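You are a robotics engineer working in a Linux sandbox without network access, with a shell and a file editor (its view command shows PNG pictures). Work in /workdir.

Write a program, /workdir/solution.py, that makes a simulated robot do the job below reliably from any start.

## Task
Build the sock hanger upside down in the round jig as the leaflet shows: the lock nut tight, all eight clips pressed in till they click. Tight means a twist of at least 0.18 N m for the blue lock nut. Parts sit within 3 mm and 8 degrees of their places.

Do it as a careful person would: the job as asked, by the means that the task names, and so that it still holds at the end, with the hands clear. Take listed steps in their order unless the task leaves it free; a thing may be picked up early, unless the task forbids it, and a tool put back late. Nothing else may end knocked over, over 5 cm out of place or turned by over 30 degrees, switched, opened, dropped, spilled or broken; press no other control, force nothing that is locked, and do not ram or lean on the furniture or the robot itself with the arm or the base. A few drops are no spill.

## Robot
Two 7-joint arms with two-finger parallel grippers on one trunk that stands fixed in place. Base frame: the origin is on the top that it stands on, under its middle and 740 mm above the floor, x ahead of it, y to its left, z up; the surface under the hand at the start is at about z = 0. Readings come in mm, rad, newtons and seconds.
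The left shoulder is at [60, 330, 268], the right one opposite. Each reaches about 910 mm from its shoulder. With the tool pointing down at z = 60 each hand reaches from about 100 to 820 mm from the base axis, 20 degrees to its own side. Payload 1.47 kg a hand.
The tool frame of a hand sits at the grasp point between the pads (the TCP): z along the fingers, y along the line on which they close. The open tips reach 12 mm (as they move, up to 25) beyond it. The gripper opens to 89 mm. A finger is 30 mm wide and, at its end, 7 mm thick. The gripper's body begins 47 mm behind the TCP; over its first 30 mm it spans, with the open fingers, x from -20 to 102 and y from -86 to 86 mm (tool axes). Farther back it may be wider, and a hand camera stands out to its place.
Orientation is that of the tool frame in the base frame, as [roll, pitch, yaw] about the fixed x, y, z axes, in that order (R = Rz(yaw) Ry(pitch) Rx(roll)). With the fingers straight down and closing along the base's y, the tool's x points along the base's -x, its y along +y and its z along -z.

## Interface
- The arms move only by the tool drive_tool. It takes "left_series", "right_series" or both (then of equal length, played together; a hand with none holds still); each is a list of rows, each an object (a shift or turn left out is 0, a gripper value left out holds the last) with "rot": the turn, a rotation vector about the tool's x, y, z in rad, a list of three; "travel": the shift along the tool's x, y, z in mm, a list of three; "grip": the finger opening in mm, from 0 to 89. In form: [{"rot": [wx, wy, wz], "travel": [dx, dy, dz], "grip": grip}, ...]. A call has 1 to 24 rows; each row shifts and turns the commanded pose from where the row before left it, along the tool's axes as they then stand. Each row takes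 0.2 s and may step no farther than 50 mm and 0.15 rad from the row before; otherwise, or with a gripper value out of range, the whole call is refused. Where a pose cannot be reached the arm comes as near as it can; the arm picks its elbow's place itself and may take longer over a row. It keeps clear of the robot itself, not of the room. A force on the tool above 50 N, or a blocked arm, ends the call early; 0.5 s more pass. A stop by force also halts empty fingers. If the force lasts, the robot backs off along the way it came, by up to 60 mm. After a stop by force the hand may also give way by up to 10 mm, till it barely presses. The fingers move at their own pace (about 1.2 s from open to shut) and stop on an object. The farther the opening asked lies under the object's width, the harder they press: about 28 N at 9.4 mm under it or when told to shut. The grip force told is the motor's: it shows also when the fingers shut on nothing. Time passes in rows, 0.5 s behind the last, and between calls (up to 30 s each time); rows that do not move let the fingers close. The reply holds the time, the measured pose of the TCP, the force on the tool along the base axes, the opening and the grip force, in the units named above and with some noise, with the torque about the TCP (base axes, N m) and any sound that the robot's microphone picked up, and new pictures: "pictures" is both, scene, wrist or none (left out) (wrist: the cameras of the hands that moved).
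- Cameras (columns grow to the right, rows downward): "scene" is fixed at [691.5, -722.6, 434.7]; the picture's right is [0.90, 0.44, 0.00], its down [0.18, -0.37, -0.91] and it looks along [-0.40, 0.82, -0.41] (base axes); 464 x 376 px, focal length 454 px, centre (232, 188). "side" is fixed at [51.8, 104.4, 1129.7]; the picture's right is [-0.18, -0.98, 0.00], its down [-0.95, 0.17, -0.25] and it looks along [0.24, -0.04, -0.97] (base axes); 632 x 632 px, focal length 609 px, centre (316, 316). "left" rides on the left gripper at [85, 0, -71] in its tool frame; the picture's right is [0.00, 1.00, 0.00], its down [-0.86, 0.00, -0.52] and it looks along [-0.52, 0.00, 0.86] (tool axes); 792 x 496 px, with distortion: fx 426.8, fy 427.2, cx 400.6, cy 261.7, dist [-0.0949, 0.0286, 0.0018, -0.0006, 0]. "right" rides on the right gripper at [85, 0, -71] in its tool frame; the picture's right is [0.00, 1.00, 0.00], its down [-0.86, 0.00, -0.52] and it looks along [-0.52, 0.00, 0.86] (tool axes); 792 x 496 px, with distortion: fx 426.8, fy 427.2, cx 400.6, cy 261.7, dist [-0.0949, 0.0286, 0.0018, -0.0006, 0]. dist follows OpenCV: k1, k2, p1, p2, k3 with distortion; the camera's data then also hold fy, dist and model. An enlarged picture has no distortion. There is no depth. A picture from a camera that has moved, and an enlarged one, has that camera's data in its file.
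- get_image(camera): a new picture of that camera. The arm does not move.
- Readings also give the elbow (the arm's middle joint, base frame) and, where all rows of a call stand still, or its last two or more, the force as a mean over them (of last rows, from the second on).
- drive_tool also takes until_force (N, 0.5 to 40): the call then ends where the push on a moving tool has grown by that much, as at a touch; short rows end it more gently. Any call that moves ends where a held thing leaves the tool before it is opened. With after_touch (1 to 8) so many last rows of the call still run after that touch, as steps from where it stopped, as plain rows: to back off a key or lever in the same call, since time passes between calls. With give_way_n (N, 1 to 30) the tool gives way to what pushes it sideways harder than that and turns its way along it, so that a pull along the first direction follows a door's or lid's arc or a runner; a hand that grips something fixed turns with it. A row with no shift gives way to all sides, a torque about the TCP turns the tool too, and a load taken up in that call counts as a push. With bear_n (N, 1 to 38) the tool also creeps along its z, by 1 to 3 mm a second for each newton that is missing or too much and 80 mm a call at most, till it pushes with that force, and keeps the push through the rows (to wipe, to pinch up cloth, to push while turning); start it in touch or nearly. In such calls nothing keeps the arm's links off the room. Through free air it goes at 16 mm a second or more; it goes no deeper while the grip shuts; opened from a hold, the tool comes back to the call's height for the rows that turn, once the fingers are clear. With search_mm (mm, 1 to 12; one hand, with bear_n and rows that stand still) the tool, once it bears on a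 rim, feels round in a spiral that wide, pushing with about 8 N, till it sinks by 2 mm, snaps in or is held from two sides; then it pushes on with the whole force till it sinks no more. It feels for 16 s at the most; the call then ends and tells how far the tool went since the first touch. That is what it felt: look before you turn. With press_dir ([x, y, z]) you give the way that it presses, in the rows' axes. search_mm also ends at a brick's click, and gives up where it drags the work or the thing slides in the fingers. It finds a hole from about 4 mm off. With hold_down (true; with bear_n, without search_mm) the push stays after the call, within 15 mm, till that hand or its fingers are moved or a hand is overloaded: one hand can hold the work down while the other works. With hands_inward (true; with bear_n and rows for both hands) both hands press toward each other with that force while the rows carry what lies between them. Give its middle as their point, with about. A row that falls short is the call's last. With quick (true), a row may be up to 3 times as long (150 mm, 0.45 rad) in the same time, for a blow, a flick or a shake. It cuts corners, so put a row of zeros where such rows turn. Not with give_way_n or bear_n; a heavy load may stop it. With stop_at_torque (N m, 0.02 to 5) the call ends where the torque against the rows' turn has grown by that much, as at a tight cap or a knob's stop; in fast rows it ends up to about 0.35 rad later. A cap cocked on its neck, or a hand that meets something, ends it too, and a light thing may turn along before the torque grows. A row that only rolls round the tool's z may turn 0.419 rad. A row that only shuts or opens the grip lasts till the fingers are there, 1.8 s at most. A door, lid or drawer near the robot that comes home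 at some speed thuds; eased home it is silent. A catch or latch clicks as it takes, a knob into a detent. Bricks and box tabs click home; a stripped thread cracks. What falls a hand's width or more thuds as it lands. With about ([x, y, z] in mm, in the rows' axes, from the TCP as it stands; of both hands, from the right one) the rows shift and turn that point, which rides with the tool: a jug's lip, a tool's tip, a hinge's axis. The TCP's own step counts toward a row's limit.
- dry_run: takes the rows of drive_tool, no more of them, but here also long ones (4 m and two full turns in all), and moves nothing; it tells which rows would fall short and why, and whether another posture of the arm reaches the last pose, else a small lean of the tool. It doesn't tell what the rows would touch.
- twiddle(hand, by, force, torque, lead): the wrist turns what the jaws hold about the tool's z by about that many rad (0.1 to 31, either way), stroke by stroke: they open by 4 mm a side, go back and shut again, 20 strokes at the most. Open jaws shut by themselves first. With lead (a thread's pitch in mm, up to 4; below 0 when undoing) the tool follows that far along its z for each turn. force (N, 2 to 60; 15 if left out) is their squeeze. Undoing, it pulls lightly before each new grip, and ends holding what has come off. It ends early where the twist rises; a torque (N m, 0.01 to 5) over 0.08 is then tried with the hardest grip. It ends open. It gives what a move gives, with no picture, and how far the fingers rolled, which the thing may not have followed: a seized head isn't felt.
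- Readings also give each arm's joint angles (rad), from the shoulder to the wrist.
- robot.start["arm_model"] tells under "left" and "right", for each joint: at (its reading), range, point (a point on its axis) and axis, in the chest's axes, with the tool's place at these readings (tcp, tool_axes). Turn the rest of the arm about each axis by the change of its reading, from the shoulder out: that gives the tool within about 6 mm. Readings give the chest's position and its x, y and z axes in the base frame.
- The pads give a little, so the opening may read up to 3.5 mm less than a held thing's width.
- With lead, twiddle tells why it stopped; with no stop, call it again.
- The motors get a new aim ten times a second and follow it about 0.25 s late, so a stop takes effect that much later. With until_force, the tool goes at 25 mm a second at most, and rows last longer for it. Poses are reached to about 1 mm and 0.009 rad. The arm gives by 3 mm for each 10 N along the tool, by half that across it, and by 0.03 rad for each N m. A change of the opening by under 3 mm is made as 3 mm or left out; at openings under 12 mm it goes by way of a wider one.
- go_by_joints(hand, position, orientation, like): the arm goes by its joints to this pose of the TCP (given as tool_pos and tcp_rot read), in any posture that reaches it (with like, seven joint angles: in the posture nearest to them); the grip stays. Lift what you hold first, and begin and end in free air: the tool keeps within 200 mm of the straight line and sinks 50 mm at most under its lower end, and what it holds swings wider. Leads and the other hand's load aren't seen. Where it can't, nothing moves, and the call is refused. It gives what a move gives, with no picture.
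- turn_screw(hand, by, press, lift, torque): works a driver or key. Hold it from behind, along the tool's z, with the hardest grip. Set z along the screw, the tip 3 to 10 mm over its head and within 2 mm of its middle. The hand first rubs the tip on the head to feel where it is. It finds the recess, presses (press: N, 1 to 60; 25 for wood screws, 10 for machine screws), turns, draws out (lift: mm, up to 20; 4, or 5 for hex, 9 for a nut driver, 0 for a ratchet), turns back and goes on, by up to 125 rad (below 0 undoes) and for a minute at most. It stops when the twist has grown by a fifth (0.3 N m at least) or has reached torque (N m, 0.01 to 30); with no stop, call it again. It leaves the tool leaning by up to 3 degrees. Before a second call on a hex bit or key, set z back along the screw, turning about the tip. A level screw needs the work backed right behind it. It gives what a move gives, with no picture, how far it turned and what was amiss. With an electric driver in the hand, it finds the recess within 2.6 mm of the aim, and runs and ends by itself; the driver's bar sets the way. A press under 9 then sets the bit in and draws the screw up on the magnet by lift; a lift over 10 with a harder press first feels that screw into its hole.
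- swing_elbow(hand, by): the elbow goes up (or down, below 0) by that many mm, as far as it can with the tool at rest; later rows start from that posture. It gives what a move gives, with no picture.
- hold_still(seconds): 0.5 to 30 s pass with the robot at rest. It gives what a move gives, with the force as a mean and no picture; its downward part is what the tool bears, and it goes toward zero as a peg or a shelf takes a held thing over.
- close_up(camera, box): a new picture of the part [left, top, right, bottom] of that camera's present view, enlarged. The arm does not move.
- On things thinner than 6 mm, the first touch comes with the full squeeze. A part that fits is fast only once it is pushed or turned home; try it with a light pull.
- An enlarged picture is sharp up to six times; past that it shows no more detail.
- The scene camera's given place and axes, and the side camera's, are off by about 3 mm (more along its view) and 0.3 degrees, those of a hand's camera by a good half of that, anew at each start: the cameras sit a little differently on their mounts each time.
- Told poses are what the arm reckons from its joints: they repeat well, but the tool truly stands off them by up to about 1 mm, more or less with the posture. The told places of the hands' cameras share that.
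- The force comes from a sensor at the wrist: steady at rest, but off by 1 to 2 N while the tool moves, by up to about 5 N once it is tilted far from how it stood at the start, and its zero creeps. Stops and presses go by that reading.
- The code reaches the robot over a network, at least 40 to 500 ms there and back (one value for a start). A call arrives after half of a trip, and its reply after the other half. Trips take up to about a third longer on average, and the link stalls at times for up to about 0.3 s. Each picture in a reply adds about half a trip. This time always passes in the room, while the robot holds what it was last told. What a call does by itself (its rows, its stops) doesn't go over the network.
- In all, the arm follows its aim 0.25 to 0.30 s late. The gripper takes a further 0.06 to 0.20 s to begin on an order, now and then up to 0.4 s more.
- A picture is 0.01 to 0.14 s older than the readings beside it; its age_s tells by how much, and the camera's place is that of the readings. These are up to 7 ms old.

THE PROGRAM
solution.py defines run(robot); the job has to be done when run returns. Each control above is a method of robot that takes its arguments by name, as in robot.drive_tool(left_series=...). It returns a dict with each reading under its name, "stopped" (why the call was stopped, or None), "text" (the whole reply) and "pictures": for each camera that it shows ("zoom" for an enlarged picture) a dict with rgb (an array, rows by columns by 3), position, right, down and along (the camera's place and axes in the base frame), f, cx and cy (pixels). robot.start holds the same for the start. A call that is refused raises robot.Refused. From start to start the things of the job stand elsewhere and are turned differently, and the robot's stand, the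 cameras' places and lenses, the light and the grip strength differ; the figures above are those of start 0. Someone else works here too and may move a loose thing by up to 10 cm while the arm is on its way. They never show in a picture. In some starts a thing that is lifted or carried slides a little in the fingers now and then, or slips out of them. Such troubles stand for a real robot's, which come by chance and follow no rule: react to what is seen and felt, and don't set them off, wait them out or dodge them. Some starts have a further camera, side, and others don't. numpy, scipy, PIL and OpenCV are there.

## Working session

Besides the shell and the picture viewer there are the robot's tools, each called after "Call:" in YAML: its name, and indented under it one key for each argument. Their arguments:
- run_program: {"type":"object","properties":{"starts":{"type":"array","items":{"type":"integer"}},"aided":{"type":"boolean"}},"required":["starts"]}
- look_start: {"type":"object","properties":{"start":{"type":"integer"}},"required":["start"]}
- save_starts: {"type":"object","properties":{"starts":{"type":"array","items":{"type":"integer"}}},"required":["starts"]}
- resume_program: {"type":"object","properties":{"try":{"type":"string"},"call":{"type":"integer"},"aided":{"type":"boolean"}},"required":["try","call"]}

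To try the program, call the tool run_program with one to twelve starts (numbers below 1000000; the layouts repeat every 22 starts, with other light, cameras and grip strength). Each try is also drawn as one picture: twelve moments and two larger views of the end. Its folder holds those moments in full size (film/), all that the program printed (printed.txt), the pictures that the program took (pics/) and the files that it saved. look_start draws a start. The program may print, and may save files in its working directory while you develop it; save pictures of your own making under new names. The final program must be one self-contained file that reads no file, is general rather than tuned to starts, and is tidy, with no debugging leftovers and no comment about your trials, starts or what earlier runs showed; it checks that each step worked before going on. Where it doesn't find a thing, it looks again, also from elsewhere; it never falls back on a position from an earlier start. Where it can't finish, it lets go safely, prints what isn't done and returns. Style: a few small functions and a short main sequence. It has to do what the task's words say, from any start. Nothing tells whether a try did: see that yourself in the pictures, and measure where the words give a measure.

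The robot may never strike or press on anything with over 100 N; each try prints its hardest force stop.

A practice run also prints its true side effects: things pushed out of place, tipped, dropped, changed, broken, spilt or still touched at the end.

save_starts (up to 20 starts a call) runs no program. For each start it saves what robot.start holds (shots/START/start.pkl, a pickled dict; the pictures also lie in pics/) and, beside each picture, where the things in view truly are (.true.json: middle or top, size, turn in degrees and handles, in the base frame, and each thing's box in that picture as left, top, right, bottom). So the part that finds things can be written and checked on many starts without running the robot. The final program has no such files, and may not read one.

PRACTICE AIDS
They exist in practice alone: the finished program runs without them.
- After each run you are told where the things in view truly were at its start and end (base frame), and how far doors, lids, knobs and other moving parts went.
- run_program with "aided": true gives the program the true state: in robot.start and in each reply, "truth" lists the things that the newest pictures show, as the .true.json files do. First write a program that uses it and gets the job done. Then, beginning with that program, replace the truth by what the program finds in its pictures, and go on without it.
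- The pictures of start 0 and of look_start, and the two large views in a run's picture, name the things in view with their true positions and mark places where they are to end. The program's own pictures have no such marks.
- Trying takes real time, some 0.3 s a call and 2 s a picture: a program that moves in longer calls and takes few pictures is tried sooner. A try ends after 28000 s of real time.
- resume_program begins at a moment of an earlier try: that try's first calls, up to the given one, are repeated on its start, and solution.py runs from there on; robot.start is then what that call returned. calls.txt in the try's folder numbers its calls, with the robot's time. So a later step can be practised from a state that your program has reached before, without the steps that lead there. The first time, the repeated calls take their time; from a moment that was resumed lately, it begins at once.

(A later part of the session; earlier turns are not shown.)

Call:
resume_program:
  try: "026_start4"
  call: 327
  aided: true

```text
start 4: the program ran to its end; ended at 557 s after 9 calls; force stops 0; side effects: sh lock is still touched; picture: runs/037_start4/film.png
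truly, at the start (base frame, mm): white hanger hook middle [460.0, -225.0, 50.0], turned -85.0 degrees; grey pinned hub middle [492.0, -349.0, 9.0], turned -104.0 degrees; long teal arm middle [137.0, 177.0, 8.0], turned -120.0 degrees; short orange arm middle [161.0, 335.0, 8.0], turned -110.0 degrees; long teal arm middle [268.0, 112.0, 8.0], turned -99.0 degrees; short orange arm middle [282.0, 368.0, 8.0], turned -113.0 degrees; long teal arm middle [335.0, 143.0, 8.0], turned -105.0 degrees; short orange arm middle [341.0, 308.0, 8.0], turned -88.0 degrees; long teal arm middle [415.0, 204.0, 8.0], turned -65.0 degrees; short orange arm middle [497.0, 255.0, 8.0], turned -104.0 degrees; yellow swivel clip middle [244.0, -245.0, 31.0], turned -108.0 degrees; yellow swivel clip middle [229.0, -289.0, 31.0], turned -108.0 degrees; yellow swivel clip middle [215.0, -332.0, 31.0], turned -108.0 degrees; yellow swivel clip middle [201.0, -376.0, 31.0], turned -108.0 degrees; yellow swivel clip middle [291.0, -261.0, 31.0], turned -108.0 degrees; yellow swivel clip middle [277.0, -304.0, 31.0], turned -108.0 degrees
truly, at the end (base frame, mm): grey pinned hub middle [365.0, -50.0, 73.0], turned 0.0 degrees; long teal arm middle [440.0, -50.0, 81.0], turned 1.0 degrees; short orange arm middle [324.0, -91.0, 81.0], turned -135.0 degrees; long teal arm middle [364.0, 25.0, 81.0], turned 90.0 degrees; short orange arm middle [324.0, -9.0, 81.0], turned 134.0 degrees; long teal arm middle [290.0, -50.0, 81.0], turned 180.0 degrees; short orange arm middle [405.0, -8.0, 85.0], turned 39.0 degrees; long teal arm middle [365.0, -126.0, 81.0], turned -90.0 degrees; short orange arm middle [406.0, -91.0, 81.0], turned -46.0 degrees; yellow swivel clip middle [244.0, -245.0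, 31.0], turned -108.0 degrees; yellow swivel clip middle [229.0, -289.0, 31.0], turned -108.0 degrees; yellow swivel clip middle [215.0, -332.0, 31.0], turned -108.0 degrees; yellow swivel clip middle [201.0, -376.0, 31.0], turned -108.0 degrees; yellow swivel clip middle [291.0, -261.0, 31.0], turned -108.0 degrees; yellow swivel clip middle [277.0, -304.0, 31.0], turned -108.0 degrees; yellow swivel clip middle [263.0, -348.0, 31.0], turned -108.0 degrees
[364.9 -50.1   2.2] [([365.0, -50.0, 71.0], 1.0, 0)]
[([365.0, -50.0, 71.0], 1.0, 0), ([405.0, -8.0, 84.0], 39.0, 6)]
[([365.0, -50.0, 73.0], 0.0, 0), ([324.0, -91.0, 81.0], -135.0, 2), ([324.0, -9.0, 81.0], 134.0, 2), ([405.0, -8.0, 85.0], 39.0, 8), ([406.0, -91.0, 81.0], -46.0, 2)]
```

Call:
resume_program:
  try: "026_start4"
  call: 327
  aided: true

```text
start 4: the program ran to its end; ended at 557 s after 9 calls; force stops 0; side effects: sh lock is still touched; picture: runs/038_start4/film.png
truly, at the start (base frame, mm): white hanger hook middle [460.0, -225.0, 50.0], turned -85.0 degrees; grey pinned hub middle [492.0, -349.0, 9.0], turned -104.0 degrees; long teal arm middle [137.0, 177.0, 8.0], turned -120.0 degrees; short orange arm middle [161.0, 335.0, 8.0], turned -110.0 degrees; long teal arm middle [268.0, 112.0, 8.0], turned -99.0 degrees; short orange arm middle [282.0, 368.0, 8.0], turned -113.0 degrees; long teal arm middle [335.0, 143.0, 8.0], turned -105.0 degrees; short orange arm middle [341.0, 308.0, 8.0], turned -88.0 degrees; long teal arm middle [415.0, 204.0, 8.0], turned -65.0 degrees; short orange arm middle [497.0, 255.0, 8.0], turned -104.0 degrees; yellow swivel clip middle [244.0, -245.0, 31.0], turned -108.0 degrees; yellow swivel clip middle [229.0, -289.0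, 31.0], turned -108.0 degrees; yellow swivel clip middle [215.0, -332.0, 31.0], turned -108.0 degrees; yellow swivel clip middle [201.0, -376.0, 31.0], turned -108.0 degrees; yellow swivel clip middle [291.0, -261.0, 31.0], turned -108.0 degrees; yellow swivel clip middle [277.0, -304.0, 31.0], turned -108.0 degrees
truly, at the end (base frame, mm): grey pinned hub middle [365.0, -50.0, 73.0], turned 1.0 degrees; long teal arm middle [441.0, -50.0, 81.0], turned -1.0 degrees; short orange arm middle [325.0, -91.0, 81.0], turned -135.0 degrees; long teal arm middle [364.0, 25.0, 81.0], turned 90.0 degrees; short orange arm middle [324.0, -9.0, 81.0], turned 135.0 degrees; long teal arm middle [286.0, -49.0, 85.0], turned -177.0 degrees; short orange arm middle [405.0, -9.0, 81.0], turned 45.0 degrees; long teal arm middle [365.0, -125.0, 81.0], turned -90.0 degrees; short orange arm middle [409.0, -94.0, 84.0], turned -42.0 degrees; yellow swivel clip middle [244.0, -245.0, 31.0], turned -108.0 degrees; yellow swivel clip middle [229.0, -289.0, 31.0], turned -108.0 degrees; yellow swivel clip middle [215.0, -332.0, 31.0], turned -108.0 degrees; yellow swivel clip middle [201.0, -376.0, 31.0], turned -108.0 degrees; yellow swivel clip middle [291.0, -261.0, 31.0], turned -108.0 degrees; yellow swivel clip middle [277.0, -304.0, 31.0], turned -108.0 degrees; yellow swivel clip middle [263.0, -348.0, 31.0], turned -108.0 degrees
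[364.9 -49.6   2.9] [([365.0, -50.0, 71.0], 1.0, 0)]
[([365.0, -50.0, 71.0], 1.0, 0), ([287.0, -49.0, 83.0], -177.0, 4), ([409.0, -94.0, 83.0], -43.0, 5)]
[([365.0, -50.0, 73.0], 1.0, 0), ([325.0, -91.0, 81.0], -135.0, 2), ([324.0, -9.0, 81.0], 135.0, 2), ([286.0, -49.0, 85.0], -177.0, 5), ([405.0, -9.0, 81.0], 44.0, 2), ([409.0, -94.0, 84.0], -42.0, 7)]
```

Call:
resume_program:
  try: "026_start4"
  call: 327
  aided: true

```text
start 4: the program ran to its end; ended at 557 s after 9 calls; force stops 0; side effects: sh lock is still touched; picture: runs/039_start4/film.png
truly, at the start (base frame, mm): white hanger hook middle [460.0, -225.0, 50.0], turned -85.0 degrees; grey pinned hub middle [492.0, -349.0, 9.0], turned -104.0 degrees; long teal arm middle [137.0, 177.0, 8.0], turned -120.0 degrees; short orange arm middle [161.0, 335.0, 8.0], turned -110.0 degrees; long teal arm middle [268.0, 112.0, 8.0], turned -99.0 degrees; short orange arm middle [282.0, 368.0, 8.0], turned -113.0 degrees; long teal arm middle [335.0, 143.0, 8.0], turned -105.0 degrees; short orange arm middle [341.0, 308.0, 8.0], turned -88.0 degrees; long teal arm middle [415.0, 204.0, 8.0], turned -65.0 degrees; short orange arm middle [497.0, 255.0, 8.0], turned -104.0 degrees; yellow swivel clip middle [244.0, -245.0, 31.0], turned -108.0 degrees; yellow swivel clip middle [229.0, -289.0, 31.0], turned -108.0 degrees; yellow swivel clip middle [215.0, -332.0, 31.0], turned -108.0 degrees; yellow swivel clip middle [201.0, -376.0, 31.0], turned -108.0 degrees; yellow swivel clip middle [291.0, -261.0, 31.0], turned -108.0 degrees; yellow swivel clip middle [277.0, -304.0, 31.0], turned -108.0 degrees
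truly, at the end (base frame, mm): grey pinned hub middle [366.0, -50.0, 73.0], turned 1.0 degrees; long teal arm middle [441.0, -49.0, 81.0], turned 0.0 degrees; short orange arm middle [325.0, -91.0, 81.0], turned -135.0 degrees; long teal arm middle [365.0, 25.0, 81.0], turned 91.0 degrees; short orange arm middle [325.0, -9.0, 81.0], turned 135.0 degrees; long teal arm middle [290.0, -50.0, 81.0], turned -180.0 degrees; short orange arm middle [407.0, -9.0, 81.0], turned 46.0 degrees; long teal arm middle [366.0, -125.0, 81.0], turned -91.0 degrees; short orange arm middle [406.0, -91.0, 81.0], turned -46.0 degrees; yellow swivel clip middle [244.0, -245.0, 31.0], turned -108.0 degrees; yellow swivel clip middle [229.0, -289.0, 31.0], turned -108.0 degrees; yellow swivel clip middle [215.0, -332.0, 31.0], turned -108.0 degrees; yellow swivel clip middle [201.0, -376.0, 31.0], turned -108.0 degrees; yellow swivel clip middle [291.0, -261.0, 31.0], turned -108.0 degrees; yellow swivel clip middle [277.0, -304.0, 31.0], turned -108.0 degrees; yellow swivel clip middle [263.0, -348.0, 31.0], turned -108.0 degrees
[365.7 -49.3   4.1] [([365.0, -50.0, 71.0], 1.0, 0)]
[([365.0, -50.0, 71.0], 1.0, 0)]
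[([366.0, -50.0, 73.0], 1.0, 0), ([325.0, -91.0, 81.0], -135.0, 2), ([325.0, -9.0, 81.0], 135.0, 2), ([407.0, -9.0, 81.0], 46.0, 2), ([406.0, -91.0, 81.0], -46.0, 2)]
```

```bash
cd /workdir; ls dev; wc -l dev/p*.py; cat dev/p1_base.py dev/p2_shapes.py
```

```text
build.sh
dbg.py
dbg0.py
e1.py
e2.py
e3.py
e4.py
e5.py
e6.py
edit.py
ev.sh
lib0.py
meas.py
mont.py
old
p1_base.py
p2_shapes.py
p3_vision.py
p4_hand.py
p5_kinds.py
p6_bench.py
p7_job.py
s1.py
s2.py
show.py
slides.py
t_plan.py
t_spot.py
vt.py
x1.py
x2.py
x3.py
x4.py
x5.py
  101 dev/p1_base.py
  159 dev/p2_shapes.py
  321 dev/p3_vision.py
  147 dev/p4_hand.py
  117 dev/p5_kinds.py
  421 dev/p6_bench.py
  216 dev/p7_job.py
 1482 total
"""Builds the sock hanger in its jig: hook, hub, eight arms, lock nut, eight clips.

Lengths are in mm and poses are 4 x 4 matrices in the base frame. A hand's "heading" is the
compass direction of its tool x, the side that carries the camera.
"""
from dataclasses import dataclass
from functools import cached_property
from itertools import product

import cv2
import numpy as np
from scipy import ndimage
from scipy.optimize import least_squares
from scipy.spatial import ConvexHull, KDTree
from scipy.spatial.transform import Rotation


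class Trouble(Exception):
    """A step did not work."""


class Dropped(Trouble):
    """The part in hand has left the fingers."""


# ---------------------------------------------------------------- poses

def pose_of(position=(0, 0, 0), turn=(0, 0, 0)):
    pose = np.eye(4)
    pose[:3, :3] = cv2.Rodrigues(np.array(turn, float))[0]
    pose[:3, 3] = position
    return pose


def level(position, yaw=0.0):
    return pose_of(position, (0, 0, yaw))


def tool_down(position, heading, lean=0.0):
    return level(position, heading) @ pose_of(turn=(np.pi, 0, 0)) @ pose_of(turn=(0, lean, 0))


def shifted(pose, shift):
    return pose_of(shift) @ pose


def raised(pose, height):
    return shifted(pose, (0, 0, height))


def apply(pose, points):
    return np.asarray(points, float) @ pose[:3, :3].T + pose[:3, 3]


def turn_of(pose):
    return Rotation.from_matrix(pose[:3, :3]).as_rotvec()


def yaw_of(pose):
    return np.arctan2(pose[1, 0] - pose[0, 1], pose[0, 0] + pose[1, 1])


def heading_of(pose):
    return np.arctan2(pose[0, 1], -pose[1, 1])


def tilt_of(pose):
    return np.arccos(np.clip(pose[2, 2], -1, 1))


def lean_of(tool):
    return np.pi - tilt_of(tool)


def backed(tool, distance):
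    return tool @ pose_of((0, 0, -distance))


def alike(pose, other):
    change = inv(pose) @ other
    return norm(change[:3, 3]) < 5 and norm(turn_of(change)) < 0.15


def wrap(angle, period=2 * np.pi):
    return (angle + period / 2) % period - period / 2


def unit(angle):
    return np.array([np.cos(angle), np.sin(angle), 0.0])


def bearing(vector):
    return np.arctan2(vector[1], vector[0])


def lattice(*axes):
    return np.stack(np.meshgrid(*axes, indexing="ij"), -1).astype(float)


inv, norm = np.linalg.inv, np.linalg.norm
QUARTERS, TWELFTHS, BOTH_WAYS = np.arange(4) * np.pi / 2, np.arange(12) * np.pi / 6, (0, np.pi)


# ---------------------------------------------------------------- shapes of the things

JIG_TOP, JIG_RADIUS, REST_TOP, PIN_CIRCLE, TRAY_TOP = 58.0, 144.0, 72.0, 21.5, 16.0
WRIST_LENGTH = 247.0


class Solid:
    """A convex piece. Its colour names the contrast that its outline is found by."""

    def __init__(self, vertices, colour=None):
        self.vertices, self.colour = np.asarray(vertices, float), colour
        self.faces = np.unique(ConvexHull(self.vertices).equations.round(4), axis=0)

    def hides(self, eye, points, grow, reach=1.0):
        """Which sight lines pass through it, grown by grow, up to reach times the way to their point."""
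        outside = self.faces[:, :3] @ eye + self.faces[:, 3] - grow
        rate = (points - eye) @ self.faces[:, :3].T + 1e-9
        crossing = -outside / rate
        return np.where(rate < 0, crossing, 0).max(1) < np.where(rate > 0, crossing, 99).min(1).clip(max=reach)

    def shell(self, pitch=4.0):
        """Points on and just under its surface."""
        low, high = self.vertices.min(0), self.vertices.max(0)
        grid = lattice(*[np.linspace(a, b, int((b - a) / pitch) + 2) for a, b in zip(low, high)]).reshape(-1, 3)
        depth = -(grid @ self.faces[:, :3].T + self.faces[:, 3]).max(1)
        return np.vstack([self.vertices, grid[(depth > -0.01) & (depth < 0.8 * pitch)]])


class Shape:
    """Solids, and rims on upper faces: (anticlockwise corners, contrast of the inside)."""

    def __init__(self, solids, rims=(), folds=1):
        self.solids, self.rims, self.folds = solids, rims, folds
        self.vertices = np.vstack([s.vertices for s in solids])
        self.middle = (self.vertices.min(0) + self.vertices.max(0)) / 2
        self.radius = norm(self.vertices - self.middle, axis=1).max()
        self.centres = np.array([s.vertices.mean(0) for s in solids])
        self.radii = np.array([norm(s.vertices - c, axis=1).max() for s, c in zip(solids, self.centres)])

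    def in_line(self, eye, points):
        """The numbers of the solids that may stand in line with the eye and one of the points."""
        rays, toward = points - eye, self.centres - eye
        along = toward @ (rays / norm(rays, axis=1, keepdims=True)).T
        return np.flatnonzero(((toward ** 2).sum(1)[:, None] - along.clip(0) ** 2 < (self.radii[:, None] + 1) ** 2).any(1))

    @cached_property
    def cloud(self):
        return np.vstack([s.shell() for s in self.solids])


def circle(radius, z, centre=(0, 0, 0), count=32):
    return np.array([radius * unit(a) for a in np.linspace(0, 2 * np.pi, count + 1)]) + (*centre[:2], z)


def oblong(x0, x1, half, z, y=0.0):
    return np.array([(x0, y + half, z), (x0, y - half, z), (x1, y - half, z), (x1, y + half, z), (x0, y + half, z)])


def turned(profile, colour, centre=(0, 0, 0), count=32):
    return Solid(np.vstack([circle(r, z, centre, count)[1:] for r, z in profile]), colour)


def block(x0, x1, half, z0, z1, colour=None, y=0.0, yaw=0.0):
    corners = np.vstack([oblong(x0, x1, half, z, y)[1:] for z in (z0, z1)])
    return Solid(apply(level((0, 0, 0), yaw), corners), colour)


def spoke_colour(spoke):
    return "orange" if spoke % 2 else "teal"


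def arm_length(colour):
    return 106.0 if colour == "teal" else 70.0


def make_jig():
    solids = [turned([(JIG_RADIUS, 44), (JIG_RADIUS, JIG_TOP)], None, count=48), block(-50, 50, 35, 0, 44)]
    rims = [(oblong(-24.3, 24.3, 4.6, JIG_TOP), "dark")]
    for spoke in range(8):
        colour, yaw = spoke_colour(spoke), spoke * np.pi / 4
        end = PIN_CIRCLE + arm_length(colour)
        solids.append(block(end - 25, end + 8, 9, JIG_TOP, REST_TOP, yaw=yaw))
        solids += [block(end - 25, end - 13, 2.3, REST_TOP, REST_TOP + 5.5, y=y, yaw=yaw) for y in (-6.9, 6.9)]
        stripe = np.roll(oblong(35, end - 27, 3, JIG_TOP)[:4], 1, axis=0)
        rims.append((apply(level((0, 0, 0), yaw), stripe), colour))
    return Shape(solids, rims, folds=2)


def make_hook():
    """The whole hook, and the head that shows while it hangs in a slot."""
    post = [block(-5.9, 5.9, 5.9, 3.8, 13, "pale"), turned([(5.1, 13), (5.1, 36), (4.2, 38)], "pale", count=16)]
    bend = [(17 * np.cos(a), 0, 17 * np.sin(a) - 31.5) for a in np.radians(np.linspace(141, 365, 9))]
    spine = np.array([(0, 0, 0), (0, 0, -10.7), *bend])
    rings = [apply(pose_of(point, (0, np.arctan2(along[0], along[2]), 0)), circle(4, 0, count=12)[1:])
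             for point, along in zip(spine, np.gradient(spine, axis=0))]
    loop, flange = [Solid(np.vstack(pair), "pale") for pair in zip(rings, rings[1:])], [(13, 0), (13, 3.8)]
    return (Shape([turned(flange, "pale")] + post + loop, [(circle(4.2, 38), "any")]),
            Shape([turned(flange, None)] + post, [(circle(13, 3.8), "pale")], folds=2))


def make_stand(head):
    rims = head.rims + [(oblong(-24.3, 24.3, 4.6, 0), "dark"), (oblong(-36, 36, 22, 0), "wood")]
    return Shape(head.solids + [block(-36, 36, 22, -JIG_TOP, 0)], rims, folds=2)


def make_hub():
    pins = [turned([(2.75, 10), (2.75, 15.3), (1.75, 17)], spoke_colour(k), PIN_CIRCLE * unit(k * np.pi / 4), 12)
            for k in range(8)]
    return Shape([turned([(29.4, 0), (29.4, 10)], "any", count=48)] + pins, [(oblong(-6.35, 6.35, 6.35, 10), "any")], 4)


def make_arm(colour):
    end = (arm_length(colour), 0, 0)
    solids = [turned([(7.3, 0), (7.3, 8)], colour), turned([(8.8, 0), (8.8, 15)], colour, end),
              block(6, 17, 4, 0, 8, colour), block(15.5, end[0] - 7.5, 3.9, 0, 11.7, colour)]
    return Shape(solids, [(circle(3.25, 8), "dark"), (circle(5.35, 15, end), "dark"), (circle(8.8, 15, end), "light")])


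def make_clip():
    def jaws(*profile):
        return Solid(np.vstack([oblong(-x, x, 5.9, z)[1:] for x, z in profile]), "yellow")
    return Shape([turned([(2.7, -10), (3.9, -8.2), (3.9, 0)], "yellow", count=16), turned([(7.3, 0), (7.3, 2.4)], "yellow"),
                  jaws((7.2, 2.4), (5.9, 17)), jaws((5.9, 17), (5.9, 31), (3.0, 40))], folds=2)


JIG, HUB, CLIP = make_jig(), make_hub(), make_clip()
HOOK, HOOK_HEAD = make_hook()
STAND = make_stand(HOOK_HEAD)
ARMS = {colour: make_arm(colour) for colour in ("teal", "orange")}
NUT = Shape([turned([(27.3, 0), (27.3, 4)], "blue", count=48), turned([(14.4, 4), (14.4, 21)], "blue")],
            [(circle(14.1, 21), "light")], folds=36)
STAND_BLOCK, TRAY_CELL = Shape(STAND.solids[-1:]), Shape([turned([(34, -TRAY_TOP), (34, 0)], None, count=12)])
COLUMN = Shape([turned([(64, 0), (64, 12)], None), turned([(48, 12), (48, 330)], None)])
LEAFLET = Shape([Solid(np.vstack([oblong(-8, 190, 222, 0), oblong(182, 190, 222, 230)]))])


def tip_reach(opening):
    """How far the finger tips stand out beyond the TCP."""
    return np.interp(opening, (0, 15, 30, 45, 60, 75, 89), (24.8, 25.1, 24.8, 23.4, 21.0, 17.2, 12.0))


def gripper_boxes(opening):
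    """Lower and upper corners, in the tool frame, of body, camera, cable box, wrist, fingers and knuckles."""
    tip, gap = tip_reach(opening), opening / 2
    boxes = [((-22, -58, -150), (22, 58, -47)), ((20, -22, -105), (102, 22, -47)), ((-75, -30, -170), (40, 30, -85)),
             ((-90, -90, -300), (90, 90, -190))]
    for x, out, back, front in ((15, 7, 50, 0), (9, 14, 50, 9), (19, 35, 75, 48)):
        boxes += [((-x, gap, tip - back), (x, gap + out, tip - front)), ((-x, -gap - out, tip - back), (x, -gap, tip - front))]
    return np.array(boxes, float)


def gripper_corners(opening):
    return np.array([corner for low, high in gripper_boxes(opening) for corner in product(*zip(low, high))])


def finger_shape(opening):
    return Shape([block(a[0], b[0], (b[1] - a[1]) / 2, a[2], b[2], y=(a[1] + b[1]) / 2) for a, b in gripper_boxes(opening)[4:]])
```

```bash
cd /workdir; cat dev/p3_vision.py
```

```text
# ---------------------------------------------------------------- seeing

CONTRASTS = {"teal": (-1, 1, 0), "orange": (0.7, 0, -0.7), "blue": (-1, 0, 1), "yellow": (-0.3, 1, -1.1),
             "pale": (-0.3, 0, 1), "wood": (1, 0, -1), "light": (0.4, 0.4, 0.4), "dark": (-0.4, -0.4, -0.4)}
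ORANGE_ON_WOOD = (1, -1.1, -0.2)
HUES = {"teal": (150, 200, 0.3), "orange": (8, 33, 0.58), "blue": (205, 245, 0.35), "yellow": (40, 66, 0.62),
        "wood": (24, 52, 0.27)}


class View:
    """A picture with its camera; covers are the (shape, pose) pairs that may hide what is sought."""

    def __init__(self, picture, error=np.zeros(6), gains=1.0, offset=(0, 0, 0)):
        self.lens, self.covers = picture, []
        self.rgb = (picture["rgb"] * gains).astype(np.float32)
        axes = Rotation.from_matrix(np.array([picture[k] for k in ("right", "down", "along")]).T)
        self.told = pose_of(picture["position"] + np.array(offset), axes.as_rotvec())
        self.pose = self.told @ pose_of(error[:3], error[3:])
        self.size = np.array(self.rgb.shape[1::-1])
        self.focal = np.array([picture["f"], picture.get("fy", picture["f"])])
        self.centre = np.array([picture["cx"], picture["cy"]]) - 0.5
        self.dist = np.array(picture.get("dist", np.zeros(5)), float)

    def project(self, points, camera=None):
        x, y, z = apply(inv(self.pose if camera is None else camera), points).T
        x, y = (x / z.clip(1)).clip(-1.6, 1.6), (y / z.clip(1)).clip(-1.6, 1.6)
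        k1, k2, p1, p2, k3 = self.dist
        r = x * x + y * y
        gain = 1 + r * (k1 + r * (k2 + r * k3))
        bent = (x * gain + 2 * p1 * x * y + p2 * (r + 2 * x * x), y * gain + p1 * (r + 2 * y * y) + 2 * p2 * x * y)
        return np.stack(bent, -1) * self.focal + self.centre

    def on_level(self, pixels, z):
        flat = (np.reshape(pixels, (-1, 1, 2)) - self.centre) / self.focal
        flat = cv2.undistortPoints(flat, np.eye(3), self.dist)[:, 0]
        rays = np.c_[flat, np.ones(len(flat))] @ self.pose[:3, :3].T
        return (self.pose[:3, 3] + rays * (z - self.pose[2, 3]) / rays[:, 2:].clip(max=-0.02)).squeeze()

    def scale(self, point):
        """Pixels per mm at a point."""
        return self.focal[0] / max(apply(inv(self.pose), point)[2], 1)

    def shows(self, points, margin=4):
        pixels = self.project(points)
        return ((pixels > margin) & (pixels < self.size - margin)).all(-1)

    def uncovered(self, points, covers):
        free = self.shows(points)
        for shape, pose in covers:
            back = inv(pose)
            eye, local = apply(back, self.pose[:3, 3]), apply(back, points)
            for number in shape.in_line(eye, local):
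                free &= ~shape.solids[number].hides(eye, local, grow=0.8, reach=0.985)
        return free

    @cached_property
    def hsv(self):
        return cv2.split(cv2.cvtColor(cv2.GaussianBlur(self.rgb, (0, 0), 0.8) / 255, cv2.COLOR_RGB2HSV))

    def mask(self, colour):
        hue, saturation, value = self.hsv
        if colour == "pale":
            return (saturation < 0.25) & (value > 1.45 * np.median(value[(saturation < 0.25) & (value > 0.14)].clip(max=0.45)))
        low, high, least = HUES[colour]
        return (hue > low) & (hue < high) & (saturation > least) & (value > 0.12)


def strung(corners, pixels, spacing):
    """Points and directions along a polyline, evenly spaced in the picture."""
    way = np.r_[0, np.cumsum(norm(np.diff(pixels, axis=0), axis=1))]
    count = int(np.clip(way[-1] / spacing, 8, 90))
    at = (np.arange(count) + 0.5) / count * way[-1]
    leg = np.clip(np.searchsorted(way, at) - 1, 0, len(corners) - 2)
    along = corners[leg + 1] - corners[leg]
    share = (at - way[leg]) / np.maximum(way[leg + 1] - way[leg], 1e-9)
    return corners[leg] + along * share[:, None], along / norm(along, axis=1, keepdims=True)


def edges(view, shape, pose, covers):
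    """The visible edge points of a shape: (points, directions, contrasts), in the shape's frame."""
    eye, spacing = apply(inv(pose), view.pose[:3, 3]), max(2.5, 1.6 * view.scale(apply(pose, shape.middle)))
    lines = [(corners, colour, -1) for corners, colour in shape.rims if corners[0, 2] < eye[2]]
    for number, solid in enumerate(shape.solids):
        if solid.colour:
            pixels = view.project(apply(pose, solid.vertices)).astype(np.float32)
            hull = cv2.convexHull(pixels, clockwise=True, returnPoints=False).ravel()
            lines.append((solid.vertices[np.r_[hull, hull[0]]], solid.colour, number))
    columns = []
    for corners, colour, owner in lines:
        points, along = strung(corners, view.project(apply(pose, corners)), spacing)
        columns.append((points, along, [colour] * len(points), [owner] * len(points)))
    points, along, colours, owners = (np.concatenate(column) for column in zip(*columns))
    free = view.uncovered(apply(pose, points), view.covers + list(covers))
    outward = np.cross(points - eye, along)
    probes = points + 0.6 * (owners >= 0)[:, None] * outward / (norm(outward, axis=1, keepdims=True) + 1e-9)
    for number in shape.in_line(eye, points):
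        solid = shape.solids[number]
        alike = (owners >= 0) & (colours == solid.colour)
        free &= (owners == number) | ~solid.hides(eye, probes, -0.25, np.where(alike, 9, 1))
    return points[free], along[free], colours[free]


def match(view, shape, pose, covers, reach):
    """Seeks each edge point across its edge, within reach mm: (points, pixels, normals, found)."""
    points, along, colours = edges(view, shape, pose, covers)
    if len(points) == 0:
        return points, points[:, :2], points[:, :2], np.zeros(0, bool)
    pixels = view.project(apply(pose, points))
    tangents = view.project(apply(pose, points + 0.1 * along)) - pixels
    tangents /= norm(tangents, axis=1, keepdims=True) + 1e-9
    normals = tangents[:, ::-1] * (-1, 1)
    span = np.ceil(max(2.0, reach * view.scale(apply(pose, shape.middle))))
    steps = np.arange(-span - 3, span + 3.1, 0.5)
    grid = (pixels[:, None] + normals[:, None] * steps[:, None]).astype(np.float32)
    profile = sum(cv2.remap(view.rgb, grid + np.float32(k * tangents[:, None]), None, cv2.INTER_LINEAR,
                            borderMode=cv2.BORDER_REPLICATE) for k in (-1, 0, 1)) / 3
    slopes = ndimage.gaussian_filter1d(profile, 1.8, axis=1, order=1) * 2
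    weights = np.array([CONTRASTS.get(colour, (0, 0, 0)) for colour in colours], float)
    weights[(colours == "orange") & (profile[:, -1, 2] < 0.75 * profile[:, -1, 0])] = ORANGE_ON_WOOD
    fall = np.where((colours == "any")[:, None], norm(slopes, axis=2) / 2, -np.einsum("nsc,nc->ns", slopes, weights))
    best = np.argmax((fall * np.exp(-0.7 * (steps / span) ** 2))[:, 6:-6], axis=1) + 6
    rows = np.arange(len(points))
    for _ in range(2):
        best += np.argmax([fall[rows, best + k] for k in (-1, 0, 1)], axis=0) - 1
    before, peak, after = (fall[rows, best + k] for k in (-1, 0, 1))
    found = (peak > 2.0) & (peak >= before) & (peak >= after)
    offsets = steps[best] + 0.25 * ((before - after) / np.minimum(before - 2 * peak + after, -1e-6)).clip(-2, 2)
    return points, pixels + normals * offsets[:, None], normals, found


def misfit(view, pose, matched, camera=None):
    """Distances in mm between edge points and the edges found for them."""
    points, pixels, normals, found = matched
    world = apply(pose, points[found])
    gaps = ((view.project(world, camera) - pixels[found]) * normals[found]).sum(1)
    return gaps / view.scale(world.mean(0)) if found.any() else gaps


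def softened(gaps, limit):
    return np.sign(gaps) * limit * np.sqrt(np.log1p((gaps / limit) ** 2))


FLAT = (20, 20, 0.3, 0.002, 0.002, 1.0)
FREE = (20, 20, 20, 1.0, 1.0, 1.0)


def fit(views, shape, guess, slack=FLAT, covers=(), reach=5.0, axes=np.eye(4)):
    """The pose near a guess that fits the pictures, and the share of its edges that is seen there.

    slack tells how far it may shift along and turn about the given axes, at the shape's middle.
    """
    pivot, slack = axes.copy(), np.array(slack)
    pivot[:3, 3] = apply(guess, shape.middle)
    held = inv(pivot) @ guess

    def pose_at(change):
        return pivot @ pose_of(change[:3] * slack[:3], change[3:] * slack[3:]) @ held

    def gaps_at(change):
        return np.concatenate([misfit(view, pose_at(change), m) for view, m in zip(views, matches)])

    change = np.zeros(6)
    for span in np.r_[reach, np.geomspace(reach, 0.8, 4)]:
        matches = [match(view, shape, pose_at(change), covers, span) for view in views]
        gaps, step = gaps_at(change), np.zeros(6)
        if len(gaps) < 8:
            return guess, 0.0
        rates = np.array([gaps_at(change + nudge) - gaps for nudge in np.eye(6) * 1e-3]) * 1e3
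        for _ in range(8):
            weighted = rates / (1 + ((gaps + step @ rates) * 3 / span) ** 2)
            step = -np.linalg.solve(weighted @ rates.T + np.eye(6) / 2, weighted @ gaps + change / 2)
        change = change + step
    good = abs(gaps_at(change)) < max(0.35, 0.7 / views[0].scale(pivot[:3, 3]))
    return pose_at(change), float(good.sum() / max(sum(len(m[0]) for m in matches), 20))


def silhouette(view, shape, pose, corner, size):
    canvas = np.zeros(size[::-1], np.uint8)
    for solid in shape.solids[:-1] if shape is STAND else shape.solids:
        pixels = (view.project(apply(pose, solid.vertices)) - corner) * 8
        cv2.fillConvexPoly(canvas, cv2.convexHull(pixels.astype(np.int32)), 1, shift=3)
    return canvas.astype(np.float32)


def likeliest(view, shape, height, mask, pixel, wander):
    """The upright poses at a height, near a pixel, whose silhouettes are most like the mask."""
    middle, trials = shape.middle[2] + height, []
    centre, pixel = view.on_level(pixel, middle), np.round(pixel).astype(int)
    half = int(shape.radius * view.scale(centre) * 1.35) + 5
    patch = cv2.getRectSubPix(mask, (2 * (half + wander) + 1,) * 2, tuple(map(float, pixel)))
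    border = np.ones((2 * int(1.5 * view.scale(centre)) + 3,) * 2)
    spacing = min(7 / norm((shape.vertices - shape.middle)[:, :2], axis=1).max(), 0.4)
    for yaw in np.arange(0, 2 * np.pi / shape.folds - 0.01, spacing):
        pose = level(centre, yaw) @ pose_of(-shape.middle)
        stencil = silhouette(view, shape, pose, pixel - half, (2 * half + 1,) * 2)
        overlap = cv2.matchTemplate(patch, 1.6 * stencil - 0.6 * cv2.dilate(stencil, border), cv2.TM_CCORR)
        _, most, _, at = cv2.minMaxLoc(overlap)
        trials.append((most / max(stencil.sum(), 1), shifted(pose, view.on_level(pixel + at - wander, middle) - centre)))
    least = max(0.3, 0.75 * max(share for share, _ in trials))
    return [pose for share, pose in trials if share > least]


def spot(view, shape, colour, height, where):
    """All things of one shape that stand upright at a height, among the places that pass where: [(pose, score)]."""
    mask, things = view.mask(colour).astype(np.float32), []
    count, labels, stats, centres = cv2.connectedComponentsWithStats(mask.astype(np.uint8))
    for label in range(1, count):
        centre = view.on_level(centres[label], shape.middle[2] + height)
        if stats[label, 4] <= 40 or not where(centre):
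            continue
        blob, area = labels == label, silhouette(view, shape, pose_of(centre - shape.middle), 0, tuple(view.size)).sum()
        while 0.35 * area < blob.sum() < 6 * area:
            pixels = np.argwhere(blob)[:, ::-1]
            wander = int(np.ptp(pixels, axis=0).max() * (0.5 if len(pixels) > 1.3 * area else 0.35)) + 2
            fits = [fit([view], shape, guess, reach=4) for guess in likeliest(view, shape, height, mask, pixels.mean(0), wander)]
            pose, score = max(fits, key=lambda f: f[1], default=(None, 0))
            if score < 0.55:
                break
            things.append((pose, score))
            taken = cv2.dilate(silhouette(view, shape, pose, 0, tuple(view.size)), np.ones((5, 5))) > 0
            if not (blob & taken).any():
                break
            blob &= ~taken
    return things


def white_balance(picture):
    """Gains that make the grey of the table, the darker part of a picture, neutral."""
    rgb = cv2.blur(picture["rgb"].astype(np.float32), (5, 5)).reshape(-1, 3)
    darker = rgb[np.argsort(rgb.max(1))[len(rgb) // 8:len(rgb) * 4 // 9]]
    return np.median(darker[:, 1:2] / darker.clip(1), axis=0) * (1.04, 1, 0.96)


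def sampled(view, layer, points):
    """A picture layer's values at points in the room; 0.5 where the picture doesn't show them."""
    flat = points.reshape(-1, 3)
    columns, rows = view.project(flat).round().astype(int).clip(0, view.size - 1).T
    return np.where(view.shows(flat, 0), layer[rows, columns], 0.5).reshape(points.shape[:-1]).astype(np.float32)


def spot_jig(view):
    """The jig's pose and its score, from its round wooden top, its stripes and its slot."""
    grid = lattice(range(0, 760, 4), range(-460, 540, 4), [JIG_TOP])[:, :, 0]
    radii = 4 * np.hypot(*np.mgrid[-42:43, -42:43])
    disc = np.select([radii < JIG_RADIUS, radii < JIG_RADIUS + 22], [1.0, -1.5])
    wood = cv2.filter2D(sampled(view, view.mask("wood"), grid) - 0.5, -1, disc, borderType=cv2.BORDER_CONSTANT)
    centre = grid.reshape(-1, 3)[wood.argmax()] * (1, 1, 0)
    stripes = np.array([r * unit(k * np.pi / 2) + (0, 0, JIG_TOP) for k in range(4) for r in range(36, 100, 2)])
    guesses = [level(centre + (x, y, 0), yaw) for x in range(-12, 13, 3) for y in range(-12, 13, 3)
               for yaw in np.radians(np.arange(0, 90, 2))]
    teal = sampled(view, view.mask("teal"), np.array([apply(guess, stripes) for guess in guesses]))
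    best = guesses[teal.sum(1).argmax()]
    fits = [fit([view], JIG, best @ level((0, 0, 0), yaw), reach=4) for yaw in (0, np.pi / 2)]
    return max(fits, key=lambda f: f[1])


def spot_leaflet(view, jig):
    """The pose of the bright card that leans behind the jig, or None."""
    value = view.hsv[2]
    bright = value > cv2.threshold((value * 255).clip(0, 255).astype(np.uint8), 0, 1, cv2.THRESH_OTSU)[0] / 255
    face = lattice((6, 14, 40, 90), range(-204, 205, 34), [0]).reshape(-1, 3) @ [[0.64, 0, 0.77], [0, 1, 0], [0, 0, 0]]
    beside = lattice((6, 14, 40, 90), (-232, -220, 220, 232), [0]).reshape(-1, 3) @ [[0.64, 0, 0.77], [0, 1, 0], [0, 0, 0]]
    table = np.vstack([beside, lattice((-16, -6), range(-204, 205, 34), [0]).reshape(-1, 3)])
    guesses = [level(jig[:3, 3] + (x, y, 0), yaw) for x in range(150, 400, 7) for y in range(-200, 201, 14)
               for yaw in np.radians(range(-21, 22, 3))]
    inside, outside = (sampled(view, bright, np.array([apply(guess, points) for guess in guesses])).mean(1)
                       for points in (face, table))
    return guesses[np.argmax(inside - outside)] if max(inside - outside) > 0.45 else None


def stray_colour(views, colour, grid, known, others):
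    """Which points of a grid show a colour in every picture that can see them, and belong to nothing known."""
    points = grid.reshape(-1, 3)
    masks = [cv2.morphologyEx(view.mask(colour).astype(np.uint8), cv2.MORPH_CLOSE, np.ones((9, 9))) for view in views]
    hits = np.array([sampled(view, cv2.dilate(mask, np.ones((3, 3))), points) == 1 for view, mask in zip(views, masks)])
    likely = np.flatnonzero(hits.sum(0) >= 2)
    likely, stray = likely[others.query(points[likely], distance_upper_bound=5)[0] > 5], np.zeros(len(points), bool)
    if len(likely):
        seen = np.array([view.uncovered(points[likely], view.covers + known) for view in views])
        agree, differ = (seen & hits[:, likely]).sum(0), (seen & ~hits[:, likely]).sum(0)
        stray[likely] = (agree >= 2) & (differ == 0)
    return stray.reshape(grid.shape[:-1])


def poses_in(points, shape, stances):
    """The poses, a few for each stance, in which a shape best fills a cluster of points."""
    tree, sample = KDTree(points), shape.cloud[np.linspace(0, len(shape.cloud) - 1, 120).astype(int)]
    centred, poses = pose_of(-shape.cloud.mean(0)), []

    def misfit_of(pose):
        return tree.query(apply(pose, sample))[0].clip(2).mean()
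    for stance in stances:
        guesses = [level(points.mean(0) - (0, 0, 3), yaw) @ pose_of(turn=(0, pitch, 0)) @ pose_of(turn=turn_of(stance)) @ centred
                   for yaw in np.radians(range(0, 360, 8)) for pitch in np.radians((0, 14, -14, 32, -32))]
        guesses.sort(key=misfit_of)
        others = [guess for guess in guesses if norm(turn_of(inv(guesses[0]) @ guess)) > 1.2]
        for pose in guesses[:1] + others[:1]:
            for step in (6, 6, 3, 3):
                pose = min((shifted(pose, step * np.array(way)) for way in product((0, -1, 1), repeat=3)), key=misfit_of)
            poses.append(pose)
    least = min(map(misfit_of, poses))
    return [pose for pose in poses if misfit_of(pose) < least + 2]


def spot_fallen(views, shape, colour, stances, centre, known):
    """The pose and score of a thing that lies in any way near a centre, from pictures taken round it."""
    grid = lattice(range(-150, 151, 4), range(-150, 151, 4), range(2, 140, 4)) + (*centre[:2], 0)
    others = KDTree(np.vstack([apply(pose, other.cloud) for other, pose in known]))
    labels, count = ndimage.label(stray_colour(views, colour, grid, known, others), np.ones((3, 3, 3)))
    sizes, best = np.bincount(labels.ravel(), minlength=count + 1)[1:], (None, 0.0)
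    for label in np.argsort(-sizes)[:5]:
        if sizes[label] > 20 and best[1] < 0.7:
            for guess in poses_in(grid[labels == label + 1], shape, stances):
                pose, _ = fit(views, shape, guess, FREE, known, reach=6)
                pose, score = fit(views, shape, pose, FREE, known, reach=3)
                points = apply(pose, shape.cloud)
                if points[:, 2].min() > -2 and np.mean(others.query(points)[0] < 2) < 0.5:
                    best = max(best, (pose, score + 0.05 * (tilt_of(pose) < 0.1)), key=lambda f: f[1])
    return best
```

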